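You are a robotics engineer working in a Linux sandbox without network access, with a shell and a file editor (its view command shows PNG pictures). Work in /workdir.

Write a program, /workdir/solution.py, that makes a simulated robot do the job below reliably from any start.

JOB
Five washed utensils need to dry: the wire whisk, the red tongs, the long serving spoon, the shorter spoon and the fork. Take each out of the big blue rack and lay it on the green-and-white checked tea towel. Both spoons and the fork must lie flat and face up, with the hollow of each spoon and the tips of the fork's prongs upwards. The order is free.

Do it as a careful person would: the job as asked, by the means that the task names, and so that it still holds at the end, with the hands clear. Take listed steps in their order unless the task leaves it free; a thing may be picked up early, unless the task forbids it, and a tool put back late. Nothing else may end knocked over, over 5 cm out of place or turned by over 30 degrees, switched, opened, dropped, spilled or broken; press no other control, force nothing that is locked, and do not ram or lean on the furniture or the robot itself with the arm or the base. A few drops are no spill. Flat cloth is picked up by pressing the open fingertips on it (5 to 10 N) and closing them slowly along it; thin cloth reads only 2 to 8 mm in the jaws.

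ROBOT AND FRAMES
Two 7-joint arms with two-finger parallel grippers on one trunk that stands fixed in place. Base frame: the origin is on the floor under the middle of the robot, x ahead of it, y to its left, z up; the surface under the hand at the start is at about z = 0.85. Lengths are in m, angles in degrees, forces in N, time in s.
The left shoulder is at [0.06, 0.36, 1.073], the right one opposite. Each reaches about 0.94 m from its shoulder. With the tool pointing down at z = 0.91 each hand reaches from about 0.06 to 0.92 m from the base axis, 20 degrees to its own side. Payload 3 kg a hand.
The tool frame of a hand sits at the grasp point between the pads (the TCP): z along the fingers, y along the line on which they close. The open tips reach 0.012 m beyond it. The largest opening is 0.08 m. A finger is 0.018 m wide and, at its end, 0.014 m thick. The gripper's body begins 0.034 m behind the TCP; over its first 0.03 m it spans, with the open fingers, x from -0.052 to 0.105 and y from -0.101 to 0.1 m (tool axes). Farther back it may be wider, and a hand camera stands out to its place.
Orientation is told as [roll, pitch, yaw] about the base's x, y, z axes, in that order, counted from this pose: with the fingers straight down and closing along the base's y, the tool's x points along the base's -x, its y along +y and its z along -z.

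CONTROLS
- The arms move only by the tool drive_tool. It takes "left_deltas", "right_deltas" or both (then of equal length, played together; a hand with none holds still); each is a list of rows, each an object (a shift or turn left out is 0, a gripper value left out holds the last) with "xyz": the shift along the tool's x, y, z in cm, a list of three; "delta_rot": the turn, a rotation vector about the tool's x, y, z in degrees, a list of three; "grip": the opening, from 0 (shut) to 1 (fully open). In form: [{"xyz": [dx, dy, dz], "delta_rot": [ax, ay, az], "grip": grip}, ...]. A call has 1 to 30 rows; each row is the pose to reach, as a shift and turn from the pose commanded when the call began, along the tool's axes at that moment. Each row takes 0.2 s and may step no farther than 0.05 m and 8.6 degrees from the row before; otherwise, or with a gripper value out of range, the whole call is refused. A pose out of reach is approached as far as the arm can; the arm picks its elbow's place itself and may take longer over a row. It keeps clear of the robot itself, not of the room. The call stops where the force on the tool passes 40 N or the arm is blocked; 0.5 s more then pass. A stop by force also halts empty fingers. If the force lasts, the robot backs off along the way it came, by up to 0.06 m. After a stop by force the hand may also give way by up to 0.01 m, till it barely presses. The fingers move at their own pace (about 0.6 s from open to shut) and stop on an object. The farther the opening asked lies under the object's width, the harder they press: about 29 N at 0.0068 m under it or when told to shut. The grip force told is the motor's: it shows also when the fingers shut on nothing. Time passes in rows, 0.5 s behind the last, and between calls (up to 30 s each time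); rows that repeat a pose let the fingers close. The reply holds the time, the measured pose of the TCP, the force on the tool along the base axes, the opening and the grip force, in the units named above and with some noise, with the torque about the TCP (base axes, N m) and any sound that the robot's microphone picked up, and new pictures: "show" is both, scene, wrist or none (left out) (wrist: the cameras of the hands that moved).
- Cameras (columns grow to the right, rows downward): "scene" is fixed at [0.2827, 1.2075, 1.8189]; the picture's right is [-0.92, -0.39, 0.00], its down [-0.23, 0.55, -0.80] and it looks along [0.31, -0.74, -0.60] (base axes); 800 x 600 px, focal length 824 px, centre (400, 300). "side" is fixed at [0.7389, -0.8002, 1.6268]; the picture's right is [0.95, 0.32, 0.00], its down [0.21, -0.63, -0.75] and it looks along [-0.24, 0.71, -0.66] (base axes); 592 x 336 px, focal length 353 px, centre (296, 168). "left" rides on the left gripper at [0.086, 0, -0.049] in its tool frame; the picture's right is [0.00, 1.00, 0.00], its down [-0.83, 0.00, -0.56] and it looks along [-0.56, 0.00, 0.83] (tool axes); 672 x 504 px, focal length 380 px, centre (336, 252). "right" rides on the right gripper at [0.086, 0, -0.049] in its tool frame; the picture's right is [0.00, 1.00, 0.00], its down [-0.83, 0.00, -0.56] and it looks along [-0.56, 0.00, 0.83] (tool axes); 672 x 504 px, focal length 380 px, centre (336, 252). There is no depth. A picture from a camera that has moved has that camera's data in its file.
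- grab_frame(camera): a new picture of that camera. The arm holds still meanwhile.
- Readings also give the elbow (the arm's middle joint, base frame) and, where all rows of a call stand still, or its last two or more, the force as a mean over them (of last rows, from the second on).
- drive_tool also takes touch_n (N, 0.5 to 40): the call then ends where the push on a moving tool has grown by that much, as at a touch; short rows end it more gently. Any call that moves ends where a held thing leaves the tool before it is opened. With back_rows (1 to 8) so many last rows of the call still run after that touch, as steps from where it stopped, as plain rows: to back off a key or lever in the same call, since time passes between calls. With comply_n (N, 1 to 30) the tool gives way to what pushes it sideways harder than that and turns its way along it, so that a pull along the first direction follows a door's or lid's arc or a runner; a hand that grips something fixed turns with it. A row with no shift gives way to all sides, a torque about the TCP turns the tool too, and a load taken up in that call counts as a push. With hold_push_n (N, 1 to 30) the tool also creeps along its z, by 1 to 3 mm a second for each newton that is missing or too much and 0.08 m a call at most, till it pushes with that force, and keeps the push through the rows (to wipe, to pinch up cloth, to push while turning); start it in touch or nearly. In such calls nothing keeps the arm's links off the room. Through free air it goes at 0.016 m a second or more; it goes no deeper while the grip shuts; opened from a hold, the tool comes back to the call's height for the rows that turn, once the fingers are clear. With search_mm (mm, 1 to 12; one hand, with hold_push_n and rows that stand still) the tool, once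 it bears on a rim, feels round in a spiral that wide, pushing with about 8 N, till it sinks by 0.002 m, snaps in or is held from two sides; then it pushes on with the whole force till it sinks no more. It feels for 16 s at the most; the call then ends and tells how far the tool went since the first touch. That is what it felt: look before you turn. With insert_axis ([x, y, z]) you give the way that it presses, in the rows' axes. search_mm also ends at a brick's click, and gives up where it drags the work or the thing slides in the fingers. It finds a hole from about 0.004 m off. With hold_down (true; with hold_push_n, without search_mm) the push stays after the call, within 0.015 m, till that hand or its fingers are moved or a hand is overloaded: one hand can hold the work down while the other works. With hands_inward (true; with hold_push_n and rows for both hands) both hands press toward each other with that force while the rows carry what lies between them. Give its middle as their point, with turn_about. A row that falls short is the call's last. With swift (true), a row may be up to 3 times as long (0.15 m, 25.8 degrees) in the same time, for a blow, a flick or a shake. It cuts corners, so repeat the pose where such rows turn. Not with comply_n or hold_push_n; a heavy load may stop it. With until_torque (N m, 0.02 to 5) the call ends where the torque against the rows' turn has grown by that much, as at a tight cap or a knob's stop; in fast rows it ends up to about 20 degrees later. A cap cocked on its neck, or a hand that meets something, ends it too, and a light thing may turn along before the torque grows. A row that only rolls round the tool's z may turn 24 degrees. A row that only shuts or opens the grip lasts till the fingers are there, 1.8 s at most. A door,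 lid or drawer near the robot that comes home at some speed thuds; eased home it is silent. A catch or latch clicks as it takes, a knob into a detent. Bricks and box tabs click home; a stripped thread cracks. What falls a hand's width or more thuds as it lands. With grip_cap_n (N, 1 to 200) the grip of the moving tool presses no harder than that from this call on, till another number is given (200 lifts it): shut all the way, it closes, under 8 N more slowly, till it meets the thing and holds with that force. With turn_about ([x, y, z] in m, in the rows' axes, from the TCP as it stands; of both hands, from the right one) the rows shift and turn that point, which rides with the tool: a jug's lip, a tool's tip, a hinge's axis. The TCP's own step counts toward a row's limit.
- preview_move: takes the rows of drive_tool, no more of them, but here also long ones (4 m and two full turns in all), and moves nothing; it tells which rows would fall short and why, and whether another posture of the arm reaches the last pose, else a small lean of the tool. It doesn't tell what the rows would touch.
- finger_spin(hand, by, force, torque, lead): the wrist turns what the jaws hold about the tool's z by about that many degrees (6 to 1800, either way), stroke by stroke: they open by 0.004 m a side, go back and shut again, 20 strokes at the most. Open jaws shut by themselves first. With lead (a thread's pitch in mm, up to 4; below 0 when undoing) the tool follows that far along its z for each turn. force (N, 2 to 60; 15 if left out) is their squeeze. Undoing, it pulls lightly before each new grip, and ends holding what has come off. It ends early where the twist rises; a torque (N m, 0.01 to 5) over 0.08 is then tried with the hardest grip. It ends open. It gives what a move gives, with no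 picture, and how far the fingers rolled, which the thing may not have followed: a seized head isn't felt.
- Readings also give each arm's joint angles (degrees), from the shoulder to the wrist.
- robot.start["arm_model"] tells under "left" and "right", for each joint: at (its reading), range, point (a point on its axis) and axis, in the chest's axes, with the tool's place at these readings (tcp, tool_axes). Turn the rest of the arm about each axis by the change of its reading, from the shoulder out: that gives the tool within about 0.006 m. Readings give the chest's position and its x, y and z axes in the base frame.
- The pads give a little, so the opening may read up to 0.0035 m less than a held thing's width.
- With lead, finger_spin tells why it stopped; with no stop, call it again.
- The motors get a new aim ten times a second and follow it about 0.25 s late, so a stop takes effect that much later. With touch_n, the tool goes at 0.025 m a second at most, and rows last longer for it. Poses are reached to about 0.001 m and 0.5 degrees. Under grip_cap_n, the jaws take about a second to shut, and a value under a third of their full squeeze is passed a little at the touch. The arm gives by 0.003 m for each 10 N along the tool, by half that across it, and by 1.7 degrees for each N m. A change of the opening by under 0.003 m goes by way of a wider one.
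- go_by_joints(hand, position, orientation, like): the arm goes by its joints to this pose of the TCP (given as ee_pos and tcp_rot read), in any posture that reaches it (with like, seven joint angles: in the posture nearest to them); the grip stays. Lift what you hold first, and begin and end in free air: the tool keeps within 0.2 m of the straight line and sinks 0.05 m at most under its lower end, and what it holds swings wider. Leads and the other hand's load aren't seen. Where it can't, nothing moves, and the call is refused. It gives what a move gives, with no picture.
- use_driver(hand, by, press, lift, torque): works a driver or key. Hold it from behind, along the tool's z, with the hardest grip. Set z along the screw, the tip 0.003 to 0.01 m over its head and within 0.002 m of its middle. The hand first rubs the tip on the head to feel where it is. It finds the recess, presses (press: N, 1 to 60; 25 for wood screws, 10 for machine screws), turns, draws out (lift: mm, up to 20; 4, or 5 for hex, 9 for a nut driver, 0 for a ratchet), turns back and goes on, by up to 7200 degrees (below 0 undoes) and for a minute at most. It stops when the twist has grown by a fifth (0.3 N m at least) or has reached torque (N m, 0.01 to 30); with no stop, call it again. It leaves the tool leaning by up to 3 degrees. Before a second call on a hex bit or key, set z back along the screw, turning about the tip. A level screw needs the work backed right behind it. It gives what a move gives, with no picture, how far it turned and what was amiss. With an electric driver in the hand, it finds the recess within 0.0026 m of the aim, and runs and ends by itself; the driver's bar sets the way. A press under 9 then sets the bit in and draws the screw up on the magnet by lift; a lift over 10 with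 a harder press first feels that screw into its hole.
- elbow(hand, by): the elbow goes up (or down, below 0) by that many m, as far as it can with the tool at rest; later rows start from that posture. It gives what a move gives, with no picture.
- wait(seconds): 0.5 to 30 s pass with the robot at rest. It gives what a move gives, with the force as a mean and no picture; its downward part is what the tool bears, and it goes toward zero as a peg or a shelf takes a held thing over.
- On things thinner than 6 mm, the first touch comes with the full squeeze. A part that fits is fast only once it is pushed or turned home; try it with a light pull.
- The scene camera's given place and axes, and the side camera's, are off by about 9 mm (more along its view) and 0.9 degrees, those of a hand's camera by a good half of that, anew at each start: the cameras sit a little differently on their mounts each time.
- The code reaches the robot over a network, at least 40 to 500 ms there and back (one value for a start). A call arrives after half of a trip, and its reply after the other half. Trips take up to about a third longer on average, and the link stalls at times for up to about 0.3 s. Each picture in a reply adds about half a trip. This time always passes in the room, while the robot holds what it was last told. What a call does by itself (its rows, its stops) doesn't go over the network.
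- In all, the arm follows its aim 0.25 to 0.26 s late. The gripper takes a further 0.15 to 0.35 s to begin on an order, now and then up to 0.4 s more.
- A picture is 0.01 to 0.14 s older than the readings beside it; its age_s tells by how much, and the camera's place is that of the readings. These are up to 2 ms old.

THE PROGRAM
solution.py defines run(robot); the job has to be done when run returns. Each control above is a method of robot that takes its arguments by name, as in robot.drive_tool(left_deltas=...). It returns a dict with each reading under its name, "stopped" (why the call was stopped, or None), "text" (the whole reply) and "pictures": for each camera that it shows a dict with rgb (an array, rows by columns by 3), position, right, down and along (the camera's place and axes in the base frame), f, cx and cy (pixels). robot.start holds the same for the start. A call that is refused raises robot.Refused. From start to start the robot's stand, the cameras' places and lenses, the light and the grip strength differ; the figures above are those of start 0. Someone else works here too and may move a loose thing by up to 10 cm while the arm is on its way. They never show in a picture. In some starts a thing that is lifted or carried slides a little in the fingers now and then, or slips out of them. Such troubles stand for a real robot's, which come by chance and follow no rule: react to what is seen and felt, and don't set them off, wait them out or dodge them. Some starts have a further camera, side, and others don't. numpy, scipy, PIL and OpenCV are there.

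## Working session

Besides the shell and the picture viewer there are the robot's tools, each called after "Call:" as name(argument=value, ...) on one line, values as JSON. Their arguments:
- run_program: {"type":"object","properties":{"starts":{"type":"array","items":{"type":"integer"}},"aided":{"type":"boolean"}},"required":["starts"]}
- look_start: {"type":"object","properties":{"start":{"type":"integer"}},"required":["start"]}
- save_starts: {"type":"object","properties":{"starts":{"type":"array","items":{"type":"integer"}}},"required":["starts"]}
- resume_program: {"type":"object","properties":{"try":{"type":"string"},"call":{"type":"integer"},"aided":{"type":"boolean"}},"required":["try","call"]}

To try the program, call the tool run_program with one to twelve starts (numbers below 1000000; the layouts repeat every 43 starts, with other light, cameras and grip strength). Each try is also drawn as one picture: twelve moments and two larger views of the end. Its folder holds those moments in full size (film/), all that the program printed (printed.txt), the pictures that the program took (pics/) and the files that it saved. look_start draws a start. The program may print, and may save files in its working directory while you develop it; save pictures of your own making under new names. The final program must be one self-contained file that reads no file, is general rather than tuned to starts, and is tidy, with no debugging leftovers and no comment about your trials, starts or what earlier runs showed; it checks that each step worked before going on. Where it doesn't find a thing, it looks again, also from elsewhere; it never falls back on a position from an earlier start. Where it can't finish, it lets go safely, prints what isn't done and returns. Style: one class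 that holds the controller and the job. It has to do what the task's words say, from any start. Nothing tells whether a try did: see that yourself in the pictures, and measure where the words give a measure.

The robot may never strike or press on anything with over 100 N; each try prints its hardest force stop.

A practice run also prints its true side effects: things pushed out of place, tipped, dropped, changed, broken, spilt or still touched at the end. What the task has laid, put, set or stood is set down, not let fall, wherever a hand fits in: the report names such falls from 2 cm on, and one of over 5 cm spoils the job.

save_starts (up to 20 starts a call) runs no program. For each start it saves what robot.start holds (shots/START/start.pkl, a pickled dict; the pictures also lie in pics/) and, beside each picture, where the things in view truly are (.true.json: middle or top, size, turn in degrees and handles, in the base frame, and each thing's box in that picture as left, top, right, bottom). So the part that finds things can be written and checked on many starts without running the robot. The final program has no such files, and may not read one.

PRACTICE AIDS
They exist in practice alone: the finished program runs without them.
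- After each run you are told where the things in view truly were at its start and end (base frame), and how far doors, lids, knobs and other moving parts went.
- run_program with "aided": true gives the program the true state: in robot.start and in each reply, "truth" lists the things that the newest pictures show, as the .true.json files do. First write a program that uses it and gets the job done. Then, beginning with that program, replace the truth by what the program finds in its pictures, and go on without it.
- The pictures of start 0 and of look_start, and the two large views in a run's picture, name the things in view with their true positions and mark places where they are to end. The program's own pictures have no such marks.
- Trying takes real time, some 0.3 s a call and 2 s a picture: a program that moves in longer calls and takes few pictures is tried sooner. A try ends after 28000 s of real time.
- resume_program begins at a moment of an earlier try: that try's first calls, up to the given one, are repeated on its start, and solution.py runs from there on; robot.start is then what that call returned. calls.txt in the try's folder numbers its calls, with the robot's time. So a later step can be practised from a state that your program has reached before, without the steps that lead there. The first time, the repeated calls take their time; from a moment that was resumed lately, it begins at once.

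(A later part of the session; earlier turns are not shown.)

```bash
cd /workdir; ls; ls dev; wc -l dev/main.py; cat dev/build.sh
```

```text
dev
pics
runs
shots
solution.py
start0
ba.py
base.py
brief.py
build.sh
cache_010_start3.pkl
cache_010_start4.pkl
cache_012_start1.pkl
cache_012_start3.pkl
cache_012_start4.pkl
cache_012_start9.pkl
calls.py
cases.py
cases2.py
cases3.py
exp1.py
exp10.py
exp11.py
exp12.py
exp2.py
exp3.py
exp4.py
exp5.py
exp6.py
exp7.py
exp8.py
exp9.py
harness.py
hm.py
m_left.png
m_right.png
m_scene.png
main.py
main_old.py
main_v1.py
main_v2.py
main_v3.py
main_v4.py
main_v5.py
main_v6.py
main_v7.py
main_v7a.py
main_v8.py
match.py
mont.py
mtest.py
pc.py
pm.py
rec.py
seq.sh
seq2.sh
summ.py
t1.py
t10.py
t11.py
t12.py
t13.py
t14.py
t15.py
t16.py
t17.py
t18.py
t19.py
t2.py
t20.py
t21.py
t22.py
t23.py
t24.py
t25.py
t26.py
t27.py
t28.py
t29.py
t3.py
t30.py
t31.py
t32.py
t33.py
t4.py
t5.py
t6.py
t7.py
t8.py
t9.py
v.png
v2.png
vis.py
z.png
1262 dev/main.py
#!/bin/sh
cd /workdir
if [ "$1" = final ]; then cp dev/main.py solution.py; else cat dev/main.py dev/harness.py $1 > solution.py; fi
```

```bash
cd /workdir; sed -n 1,430p dev/main.py
```

```text
"""Takes five washed utensils out of the blue rack and lays them on the checked tea towel."""
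import contextlib
import functools
import itertools

import cv2
import numpy as np
from scipy.optimize import least_squares
from scipy.spatial.transform import Rotation

# ---- The robot (lengths in m, angles in degrees) ----
TOOL_DOWN = np.diag([-1.0, 1.0, -1.0])
SHOULDER = {"left": np.array([0.06, 0.36, 1.073]), "right": np.array([0.06, -0.36, 1.073])}
ELBOW = 3  # its place among an arm's joints
WRIST_REACH = 0.713
MIRROR = {"left": -1, "right": 1}  # the way that an arm's upright joints count
WRIST_MIDDLE = 45.0  # the right tool's yaw to the arm's line, with the last joint in the middle
CAMERA_ON_TOOL = np.array([0.086, 0.0, -0.049])
GAZE = np.radians(27.0)  # from the tool's z to the middle of what the fingers leave in view
MAX_OPENING = 0.08
FINGERTIP = 0.012
HAND_RADIUS = 0.13
EMPTY = 0.0008  # jaws that read less hold nothing
ON_EDGE = 0.0035  # and jaws that read less hold a handle that stands on its edge
COUNTER_Z = 0.85
TRAVEL_Z = 1.02
CARRY_Z = 1.15  # a utensil clears the rack's rim from here even if it swings down in the fingers
LEAN = 15.0  # the hand holds things at this pitch, which extends its reach and its camera's view
REST = {"left": np.array([0.35, 0.55, 1.25]), "right": np.array([0.42, -0.4, 1.2])}
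MEETING = np.array([0.52, 0.0, 1.15])  # where one hand passes a thing to the other

# ---- The things ----
RED, GREEN, BLUE = range(3)
RACK_FLOOR_Z = COUNTER_Z + 0.013
RACK_RIM_Z = COUNTER_Z + 0.102
RACK_HALF_SIZE = 0.25
RACK_WALL = 0.012
SIDES = np.array([0.0, 90.0, 180.0, 270.0])
CLOTH_Z = COUNTER_Z + 0.004
# A utensil's pose is (x, y, z, yaw, pitch, roll) of the point under its middle, with x towards its head.
# Its shape is made of strands of oval sections: (x, y, z, half width, half height) in mm and how solid it is there.
# They are laid in this order, so that little is carried over or set down beside a spoon, which rocks easily.
SHAPES = {
    "tongs": [[(-108, 9 * side, 15, 2.5, 10, 1), (31, 24 * side, 15, 2.5, 9, 1), (35, 24.5 * side, 15, 2, 8, -1),
               (72, 28 * side, 15, 2, 8, -1), (78, 29 * side, 15, 3, 10, 1), (108, 31.5 * side, 15, 3, 15, 1),
               (129, 33 * side, 15, 2, 6, 1)] for side in (-1, 1)] + [[(-138, 0, 15, 6, 6, 1), (-120, 0, 15, 9, 12, 1)]],
    "fork": [[(-96, 0, 2, 3, 1, 1), (-90, 0, 2, 5, 1, 1), (-75, 0, 2, 4.7, 1, 1), (-20, 0, 9, 3.6, 1, 1),
              (5, 0, 11, 2.8, 1, 1), (15, 0, 11, 2.5, 1, 1), (25, 0, 9, 6.5, 1, 1), (35, 0, 7, 11, 1, 1),
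              (48, 0, 3, 12, 1, 1), (52, 0, 2, 12, 1, 0.5), (62, 0, 1, 12, 1, 0.5), (80, 0, 7, 12, 1, 0.5),
              (97, 0, 20, 11, 1, 0.4)]],
    "serving spoon": [[(-134, 0, 2, 3, 1, 1), (-125, 0, 2, 8.3, 1, 1), (-100, 0, 2.5, 8, 1, 1), (-20, 0, 14, 6, 1, 1),
                       (32, 0, 21, 4.2, 1, 1), (53, 0, 19.5, 5, 1, 1), (60, 0, 19, 15, 2, 1), (72, 0, 18, 24, 3, 1),
                       (94, 0, 16, 28.5, 3, 1), (112, 0, 15, 24, 3, 1), (126, 0, 14, 14, 2, 1), (134, 0, 14, 3, 1, 1)]],
    "whisk": [[(-134, 0, 11, 10, 10, 1), (-24, 0, 17, 10.5, 10.5, 1), (-16, 0, 17, 5, 5, 1), (20, 0, 20, 11, 11, 0.7),
               (60, 0, 23, 21, 21, 0.4), (100, 0, 26, 27, 27, 0.3), (125, 0, 28, 22, 22, 0.3), (143, 0, 29, 6, 6, 0.3)]],
    "spoon": [[(-94, 0, 2, 3, 1, 1), (-88, 0, 2, 6, 1, 1), (-70, 0, 2, 5.7, 1, 1), (-10, 0, 12.5, 3.8, 1, 1),
               (20, 0, 17, 2.8, 1, 1), (34, 0, 16, 3.5, 1, 1), (40, 0, 15, 11, 1, 1), (50, 0, 13, 17, 2, 1),
               (64, 0, 12, 19.5, 2, 1), (78, 0, 11, 17, 2, 1), (88, 0, 11, 11, 1, 1), (94, 0, 11, 3, 1, 1)]],
}
GRIP_AT = {"tongs": -0.005, "whisk": -0.045, "fork": -0.008, "serving spoon": 0.012, "spoon": 0.0}
GRIP_AT_FACE_DOWN = {"fork": 0.05, "serving spoon": -0.005, "spoon": -0.033}  # where they are then off the ground
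HANDS_APART = 0.033  # along a handle that both hands hold
HELD_WIDTH = {"tongs": (0.008, 0.024), "whisk": (0.015, 0.025), "fork": (ON_EDGE, 0.026),
              "serving spoon": (ON_EDGE, 0.017), "spoon": (ON_EDGE, 0.013)}
NEEDS_LEVEL = {"tongs": 0.1, "whisk": 0.3, "fork": 0.7, "serving spoon": 1.0, "spoon": 1.0}
RESTING_ROLLS = {"tongs": (0,), "whisk": (0,), "fork": (0, 180, 90, -90), "serving spoon": (0, 180), "spoon": (0, 180)}
FACE_UP = ("fork", "serving spoon", "spoon")
ROCKED_TILT = 8.0  # a spoon that seems to lean more is patted flat
MAX_TILT = 16.0  # and what seems to lean more than this is laid anew
MAX_TRIES = 10
SAME = 0.45  # two finds that overlap more are one thing
SEEN = 0.42  # the least agreement between a shape and the pictures that counts as seeing it
CONFIRMED = 0.46  # the least that a closer look has to give
SURE = 0.66  # the agreement that needs no closer look


def rotation(angles):
    """The tool's axes for (yaw, pitch, roll)."""
    return Rotation.from_euler("ZYX", angles, degrees=True).as_matrix() @ TOOL_DOWN


def heading(yaw):
    """The level unit vector at this yaw."""
    return np.array([np.cos(np.radians(yaw)), np.sin(np.radians(yaw)), 0.0])


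def wrap(angle, low=-180.0, period=360.0):
    return (angle - low) % period + low


def azimuth(hand, position):
    return np.degrees(np.arctan2(position[1] - SHOULDER[hand][1], position[0] - SHOULDER[hand][0]))


def wrist_yaw(hand, position, yaw):
    """The same yaw, counted as the wrist joint reaches it at this position."""
    return wrap(yaw, azimuth(hand, position) + MIRROR[hand] * WRIST_MIDDLE - 180)


def stretch(hand, position, angles):
    """The distance from the shoulder to the wrist that a tool pose needs."""
    axis = rotation(angles)[:, 2]
    arm = position - 0.207 * axis - SHOULDER[hand]
    return np.hypot(np.linalg.norm(np.cross(arm, axis)) - 0.088, arm @ axis)


def in_reach(hand, position, angles):
    """The position, drawn towards the shoulder till the arm reaches it with ease."""
    position = np.array(position)
    while stretch(hand, position, angles) > WRIST_REACH - 0.015 and position[0] > 0.2:
        position -= 0.005 * heading(azimuth(hand, position))
    return position


def viewing_pose(target, eye, yaw):
    """The tool pose at which a hand camera at `eye` has `target` in the middle of its free view."""
    ray = (target - eye) / np.linalg.norm(target - eye)
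    roll = np.arcsin(ray @ heading(yaw + 90) / np.cos(GAZE))
    pitch = np.arctan2(np.tan(GAZE), np.cos(roll)) - np.arctan2(ray @ heading(yaw), -ray[2])
    angles = np.array([yaw, np.degrees(pitch), np.degrees(roll)])
    return eye - rotation(angles) @ CAMERA_ON_TOOL, angles


# ---- Pictures ----
def remount(view, mount):
    """The view with its camera shifted and turned by `mount`, given in the camera's axes."""
    return dict(view, position=view["position"] + mount[:3] @ view["axes"],
                axes=Rotation.from_rotvec(mount[3:]).as_matrix() @ view["axes"])


def project(view, points):
    local = (points - view["position"]) @ view["axes"].T
    return local[..., :2] / np.maximum(local[..., 2:], 1e-3) * view["f"] + view["centre"]


def sample(view, image, points):
    """The values of an image of this view at points in the room; NaN outside of it."""
    pixels = project(view, points).astype(np.float32)
    return cv2.remap(image, pixels, None, cv2.INTER_LINEAR, borderValue=(np.nan,) * 4)


def hide(view, points):
    """Blanks the part of a view that a body with these corners covers."""
    cv2.fillConvexPoly(view["colour"], cv2.convexHull(project(view, points).astype(np.int32)), (np.nan,) * 3)


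def halved(view):
    return dict(view, colour=cv2.resize(view["colour"], None, fx=0.5, fy=0.5, interpolation=cv2.INTER_AREA),
                f=view["f"] / 2, centre=(view["centre"] - 0.5) / 2)


def plane(centre, yaw, half_size, cell):
    """A level grid of points whose first index runs along `yaw`."""
    along, across = (np.arange(-round(half / cell), round(half / cell) + 1) * cell for half in half_size)
    return centre + along[:, None, None] * heading(yaw) + across[None, :, None] * heading(yaw + 90)


def make_view(picture):
    """A picture as white-balanced logarithms of its colours, with its camera's data."""
    colour = np.log(picture["rgb"].astype(np.float32) + 12.0)
    grey = colour[(np.ptp(colour, axis=2) < 0.18) & (colour[..., 1] > 4.0) & (colour[..., 1] < 5.5)]
    return {"colour": colour - (np.median(grey - grey[:, 1:2], axis=0) if len(grey) else 0.0),
            "position": np.array(picture["position"]),
            "axes": np.array([picture["right"], picture["down"], picture["along"]]),
            "f": picture["f"], "centre": np.array([picture["cx"], picture["cy"]]) - 0.5}


def tint(colour, channel):
    """How far one colour channel exceeds both others."""
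    return colour[..., channel] - np.maximum(colour[..., channel - 1], colour[..., channel - 2])


def largest_patch(mask, gap):
    """The largest region of a mask once gaps of so many cells are closed."""
    mask = cv2.morphologyEx(mask.astype(np.uint8), cv2.MORPH_OPEN, np.ones((3, 3)))
    mask = cv2.morphologyEx(np.pad(mask, gap), cv2.MORPH_CLOSE, np.ones((gap, gap)))[gap:-gap, gap:-gap]
    count, labels, stats, _ = cv2.connectedComponentsWithStats(mask)
    return labels == 1 + np.argmax(stats[1:, cv2.CC_STAT_AREA]) if count > 1 else mask > 0


def texture(view, points):
    """The local contrast of the red channel, in which the towel's stripes are darkest."""
    red = sample(view, np.ascontiguousarray(view["colour"][..., 0]), points)
    seen = np.isfinite(red)
    red = np.where(seen, red, np.nanmean(red))
    return cv2.GaussianBlur(red, (0, 0), 0.8) - cv2.GaussianBlur(red, (0, 0), 10), seen


def fit_mount(views, centre):
    """How the camera truly sits on the hand: the mount with which all rays to the towel's checks meet."""
    mount = np.zeros(6)
    grid = plane(centre, 0.0, (0.23, 0.27), 0.001)
    for _ in range(2):
        placed = [remount(view, mount) for view in views]
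        images = [np.clip(128 + 200 * texture(view, grid)[0], 0, 255).astype(np.uint8) for view in placed]
        cloth = largest_patch(tint(sample(placed[0], placed[0]["colour"], grid), GREEN) > 0.12, 41)
        corners = cv2.goodFeaturesToTrack(images[0], 400, 0.03, 7, blockSize=7,
                                          mask=cv2.erode(cloth.astype(np.uint8), np.ones((9, 9))))
        rays, good = [], []
        for view, image in zip(placed, images):
            likeness = cv2.matchTemplate(image[30:-30, 30:-30], images[0][60:-60, 60:-60], cv2.TM_CCOEFF_NORMED)
            shift = np.float32(cv2.minMaxLoc(likeness)[3]) - 30
            flow = dict(winSize=(17, 17), maxLevel=1, flags=cv2.OPTFLOW_USE_INITIAL_FLOW)
            there, found, error = cv2.calcOpticalFlowPyrLK(images[0], image, corners, corners + shift, **flow)
            back = cv2.calcOpticalFlowPyrLK(image, images[0], there, there - shift, **flow)[0]
            good.append(((found > 0) & (error < 14) & (np.linalg.norm(back - corners, axis=2) < 0.5))[:, 0])
            ray = (grid[0, 0] + np.pad(there[:, 0, ::-1], ((0, 0), (0, 1))) * 0.001 - view["position"]) @ view["axes"].T
            rays.append(ray / np.linalg.norm(ray, axis=1, keepdims=True))
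        shared = np.sum(good, axis=0) >= 3
        rays, good = np.array(rays)[:, shared], np.array(good)[:, shared]

        def misses(trial):
            moved = [remount(view, trial) for view in views]
            eyes = np.array([view["position"] for view in moved])
            ways = rays @ np.array([view["axes"] for view in moved])
            aside = (np.eye(3) - ways[..., :, None] * ways[..., None, :]) * good[..., None, None]
            spots = np.linalg.solve(aside.sum(0), np.einsum("vpij,vj->pi", aside, eyes)[..., None])[..., 0]
            return np.append(np.einsum("vpij,vpj->vpi", aside, spots - eyes[:, None])[good] / 0.0004, trial / 0.005)

        mount = least_squares(misses, mount, loss="soft_l1", f_scale=0.5, x_scale=0.005).x
    return mount


# ---- The towel and the rack ----
def outline(views, grid, channel):
    """The rectangle (middle, yaw, half sizes) round the largest green or blue patch on a 2 mm grid, or None."""
    least, gap = {GREEN: (0.05, 23), BLUE: (0.16, 9)}[channel]
    tints = np.array([tint(sample(view, cv2.blur(view["colour"], (3, 3)), grid), channel) for view in views])
    patch = grid[largest_patch((tints > least).sum(axis=0) > 0.5 * np.isfinite(tints).sum(axis=0), gap)]
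    if len(patch) * 0.002 ** 2 < 0.025:
        return None
    middle, size, yaw = cv2.minAreaRect(patch[:, :2].astype(np.float32))
    if size[0] > size[1]:
        size, yaw = size[::-1], yaw + 90
    return np.array([*middle, np.median(patch[:, 2])]), wrap(yaw, -90, 180), np.array(size) / 2 + 0.001


def relief(views, centre, yaw, half_size):
    """A 4 mm grid of points on the towel, each at the height where the views agree on its pattern."""
    grid = plane(centre, yaw, half_size, 0.001)
    heights = COUNTER_Z + np.arange(-0.004, 0.047, 0.002)
    discord = []
    for height in heights:
        grid[..., 2] = height
        contrast, seen = map(np.array, zip(*(texture(view, grid) for view in views)))
        count, contrast = seen.sum(axis=0, dtype=np.float32), seen * contrast
        energy = (contrast ** 2).sum(axis=0)
        shared, whole = (cv2.GaussianBlur(image, (0, 0), 4)[::4, ::4]
                         for image in (contrast.sum(axis=0) ** 2 - energy, (count - 1) * energy))
        discord.append(1 - shared / (whole + 0.02) + height - heights[0])
    weight = (np.min(discord, axis=0) / discord) ** 12
    grid = grid[::4, ::4].copy()
    grid[..., 2] = cv2.medianBlur(np.float32(np.tensordot(heights, weight, 1) / weight.sum(axis=0)), 3)
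    return grid


def within(rectangle, points):
    """How far points lie inside a rectangle."""
    middle, yaw, half_size = rectangle
    return (half_size - np.abs((points - middle) @ np.array([heading(yaw), heading(yaw + 90)]).T)).min(axis=-1)


def wall(rack, outward):
    """Points on both faces of the rack's wall that looks this way."""
    places = itertools.product((RACK_HALF_SIZE, RACK_HALF_SIZE - RACK_WALL), np.linspace(-1, 1, 51) * RACK_HALF_SIZE,
                               (0, -0.012, -0.025, -0.045, RACK_FLOOR_Z - RACK_RIM_Z))
    return rack[0] + np.array(list(places)) @ np.array([heading(outward), heading(outward + 90), [0, 0, 1]])


def walls(rack):
    return np.vstack([wall(rack, outward) for outward in rack[1] + SIDES])


def hide_walls(view, rack, target):
    """Blanks those of the rack's walls that stand between the camera and a point."""
    for outward in rack[1] + SIDES:
        beyond = (np.array([view["position"], target]) - rack[0]) @ heading(outward) > RACK_HALF_SIZE
        if beyond[0] != beyond[1]:
            hide(view, wall(rack, outward))
    return view


# ---- The utensils ----
@functools.cache
def sections(name):
    """The utensil's sections at close steps, in m."""
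    rows = []
    for strand in map(np.array, SHAPES[name]):
        along = np.arange(strand[0, 0], strand[-1, 0], 2.5)
        rows.append(np.column_stack([np.interp(along, strand[:, 0], column) for column in strand.T]))
    return np.vstack(rows) * ([0.001] * 5 + [1])


def half_width(name, along):
    strand = np.array(SHAPES[name][0]) / 1000
    return np.interp(along, strand[:, 0], np.abs(strand[:, 1]) + strand[:, 3])


def frame(pose):
    return Rotation.from_euler("ZYX", pose[..., 3:], degrees=True).as_matrix()


def spine(name, pose):
    """The middles of the utensil's sections in the room."""
    return pose[:3] + sections(name)[:, :3] @ frame(pose).T


def skin(name, pose):
    """Points on the utensil's sides and top."""
    shape, middles, side = sections(name), spine(name, pose), heading(pose[3] + 90)
    return np.vstack([middles + shape[:, 3:4] * side, middles - shape[:, 3:4] * side, middles + shape[:, 4:5] * [0, 0, 1]])


def distance_to(name, pose, points):
    """How far points lie outside the utensil's outline, seen from above."""
    along, aside = ((points - pose[:3]) @ heading(pose[3] + turn) for turn in (0, 90))
    ends = sections(name)[:, 0]
    return np.maximum(np.abs(aside) - half_width(name, along), np.maximum(ends.min() - along, along - ends.max()))


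def handle_at(name, pose, along):
    """The middle of the utensil's section so far from its middle."""
    off = np.abs(sections(name)[:, 0] - along)
    return spine(name, pose)[off < off.min() + 0.001].mean(axis=0)


def overlap(name, pose, other, other_pose, margin=0.003):
    """The share of the utensil's length that lies over another's outline."""
    return np.mean(distance_to(other, other_pose, spine(name, pose)) < margin)


def is_same(name, pose, other, other_pose):
    """Whether two finds lie so much along each other that they must be one thing."""
    parallel = (heading(pose[3]) @ heading(other_pose[3])) ** 2
    return parallel * max(overlap(name, pose, other, other_pose), overlap(other, other_pose, name, pose)) > SAME


def doubt(name, pose, rack):
    """What to take off the agreement along the rack's wall, where the shadow at its foot looks rather like a handle."""
    return 0.12 * (np.abs(within(rack, spine(name, pose))).max() < 0.04)


def shoved(name, pose, along, shift):
    """Where the lying utensil slides and swings to when it is shifted so far from its middle."""
    lever, inertia, side = along - GRIP_AT[name], 0.5 * sections(name)[:, 0].max() ** 2, heading(pose[3] + 90)
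    give = shift @ side / (inertia + lever ** 2)
    return pose + [*give * inertia * side, np.degrees(give * lever), 0, 0]


def tilt(pose):
    return np.degrees(np.arccos(np.clip(frame(pose)[2, 2], -1, 1)))


def is_face_down(name, pose):
    return name in FACE_UP and tilt(pose) > 125


def resting_poses(name, pose, ground):
    """The poses in which the utensil could rest at this place, face up first."""
    shape, pitches, poses = sections(name), np.arange(-15.0, 15.0), []
    for roll in RESTING_ROLLS[name]:
        up = frame(np.array([0, 0, 0, 0, 0, roll]))[2]
        underside = shape[:, :3] @ up - shape[:, 3:5] @ np.abs(up[1:])
        lifts = np.max(np.outer(np.tan(np.radians(pitches)), shape[:, 0]) - underside, axis=1)
        lift, pitch = (lifts.min(), pitches[np.argmin(lifts)]) if roll else (0.0, 0.0)
        rest = np.array([0, 0, ground + lift, pose[3], pitch, roll])
        rest[:2] = (handle_at(name, pose, 0.0) - handle_at(name, rest, 0.0))[:2]
        poses.append(rest)
    return poses


def propped(name, pose):
    """The two poses in which one end of the resting utensil is raised onto something."""
    return [pose + [0, 0, sections(name)[:, 0].max() * np.sin(np.radians(18)), 0, pitch, 0] for pitch in (-18, 18)]


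def features(view, name):
    """The view's colours, how like the utensil each pixel is (red for the tongs, else colourless), and its fine lines."""
    colour = view["colour"]
    if name == "tongs":
        alike = tint(colour, RED) / 0.3 - 0.5
    else:
        green = colour[..., 1] - (colour[..., 0] + colour[..., 2]) / 2
        alike = 1.15 - np.maximum(np.maximum(tint(colour, BLUE) / 0.3, green / 0.1), tint(colour, RED) / 0.5)
    lines = np.maximum(*(cv2.morphologyEx(np.nan_to_num(colour[..., 1]), kind, np.ones((3, 3)))
                         for kind in (cv2.MORPH_TOPHAT, cv2.MORPH_BLACKHAT)))
    lines = cv2.GaussianBlur(lines, (0, 0), 1.5) ** 2
    return np.dstack([colour, np.clip(alike, 0, 1), lines / (lines + 0.0064)]).astype(np.float32)


def unbroken(alike, window):
    """The likeness, much lessened where the rack's bars or the towel's stripes cross within the window."""
    alike = np.nan_to_num(alike, nan=1.0)
    return 0.25 * alike + 0.75 * cv2.morphologyEx(alike, cv2.MORPH_OPEN, np.ones(window))


def agreement(view, image, shape, poses, band):
    """For each pose and section, how well the image shows the section's two edges and what lies between them."""
    axes = frame(poses)
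    middle = poses[:, None, :3] + shape[:, :3] @ axes.transpose(0, 2, 1)
    normal = np.cross(axes[:, None, :, 0], middle - view["position"])
    normal /= np.linalg.norm(normal, axis=2, keepdims=True)
    extent = np.linalg.norm(normal @ axes[:, :, 1:] * shape[:, 3:5], axis=2, keepdims=True)
    centre = project(view, middle)
    rim = project(view, middle + normal * extent) - centre
    pixel = 1 / np.maximum(np.linalg.norm(rim, axis=2, keepdims=True), 0.1)
    inner, outer, far = np.maximum(1 - band * pixel, 0), 1 + band * pixel, 1 + 5 * pixel
    spots = np.array([centre + share * rim for share in (-outer, -inner, 0, inner, outer, -far, far)], np.float32)
    values = cv2.remap(image, spots.reshape(-1, len(shape), 2), None, cv2.INTER_LINEAR, borderValue=(np.nan,) * 4)
    values[..., 3] = unbroken(values[..., 3], (1, 13))
    values = values.reshape(len(spots), len(poses), len(shape), -1)
    step = np.linalg.norm(values[[0, 4], ..., :3] - values[[1, 3], ..., :3], axis=3)
    edges, inside, outside = step / (step + 0.3), values[1:4, ..., 3].mean(axis=0), values[[0, 4], ..., 3]
    contrast = inside - outside + 0.6 * edges * inside * outside  # on the bare counter, only its edges show steel
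    wires = values[1:4, ..., 4].mean(axis=0) - values[5:, ..., 4]
    sides = 0.5 * edges + contrast * shape[:, 5] + 2.5 * wires * (1 - np.abs(shape[:, 5]))
    marks = (sides.mean(axis=0) + sides.min(axis=0)) / 2
    return np.where(np.isnan(values[2, ..., 0]), np.nan, marks)


def refine(views, name, pose, spread):
    """The pose near this one that agrees best with the views, and its agreement.

    `spread` tells how far to search: along, across and up, then in yaw, pitch and roll."""
    shape = sections(name)
    weight = np.tile(np.where(shape[:, 3] > 0.011, 2 * shape[:, 5], 1.0), len(views))
    images = [features(view, name) for view in views]
    random = np.random.default_rng(0)
    spread, axes = np.array(spread), np.array([heading(pose[3]), heading(pose[3] + 90), [0, 0, 1]])
    for band in (5, 4, 3, 2.5, 2, 2, 1.5, 1.5, 1.5, 1.5, 1.5, 1.5):
```

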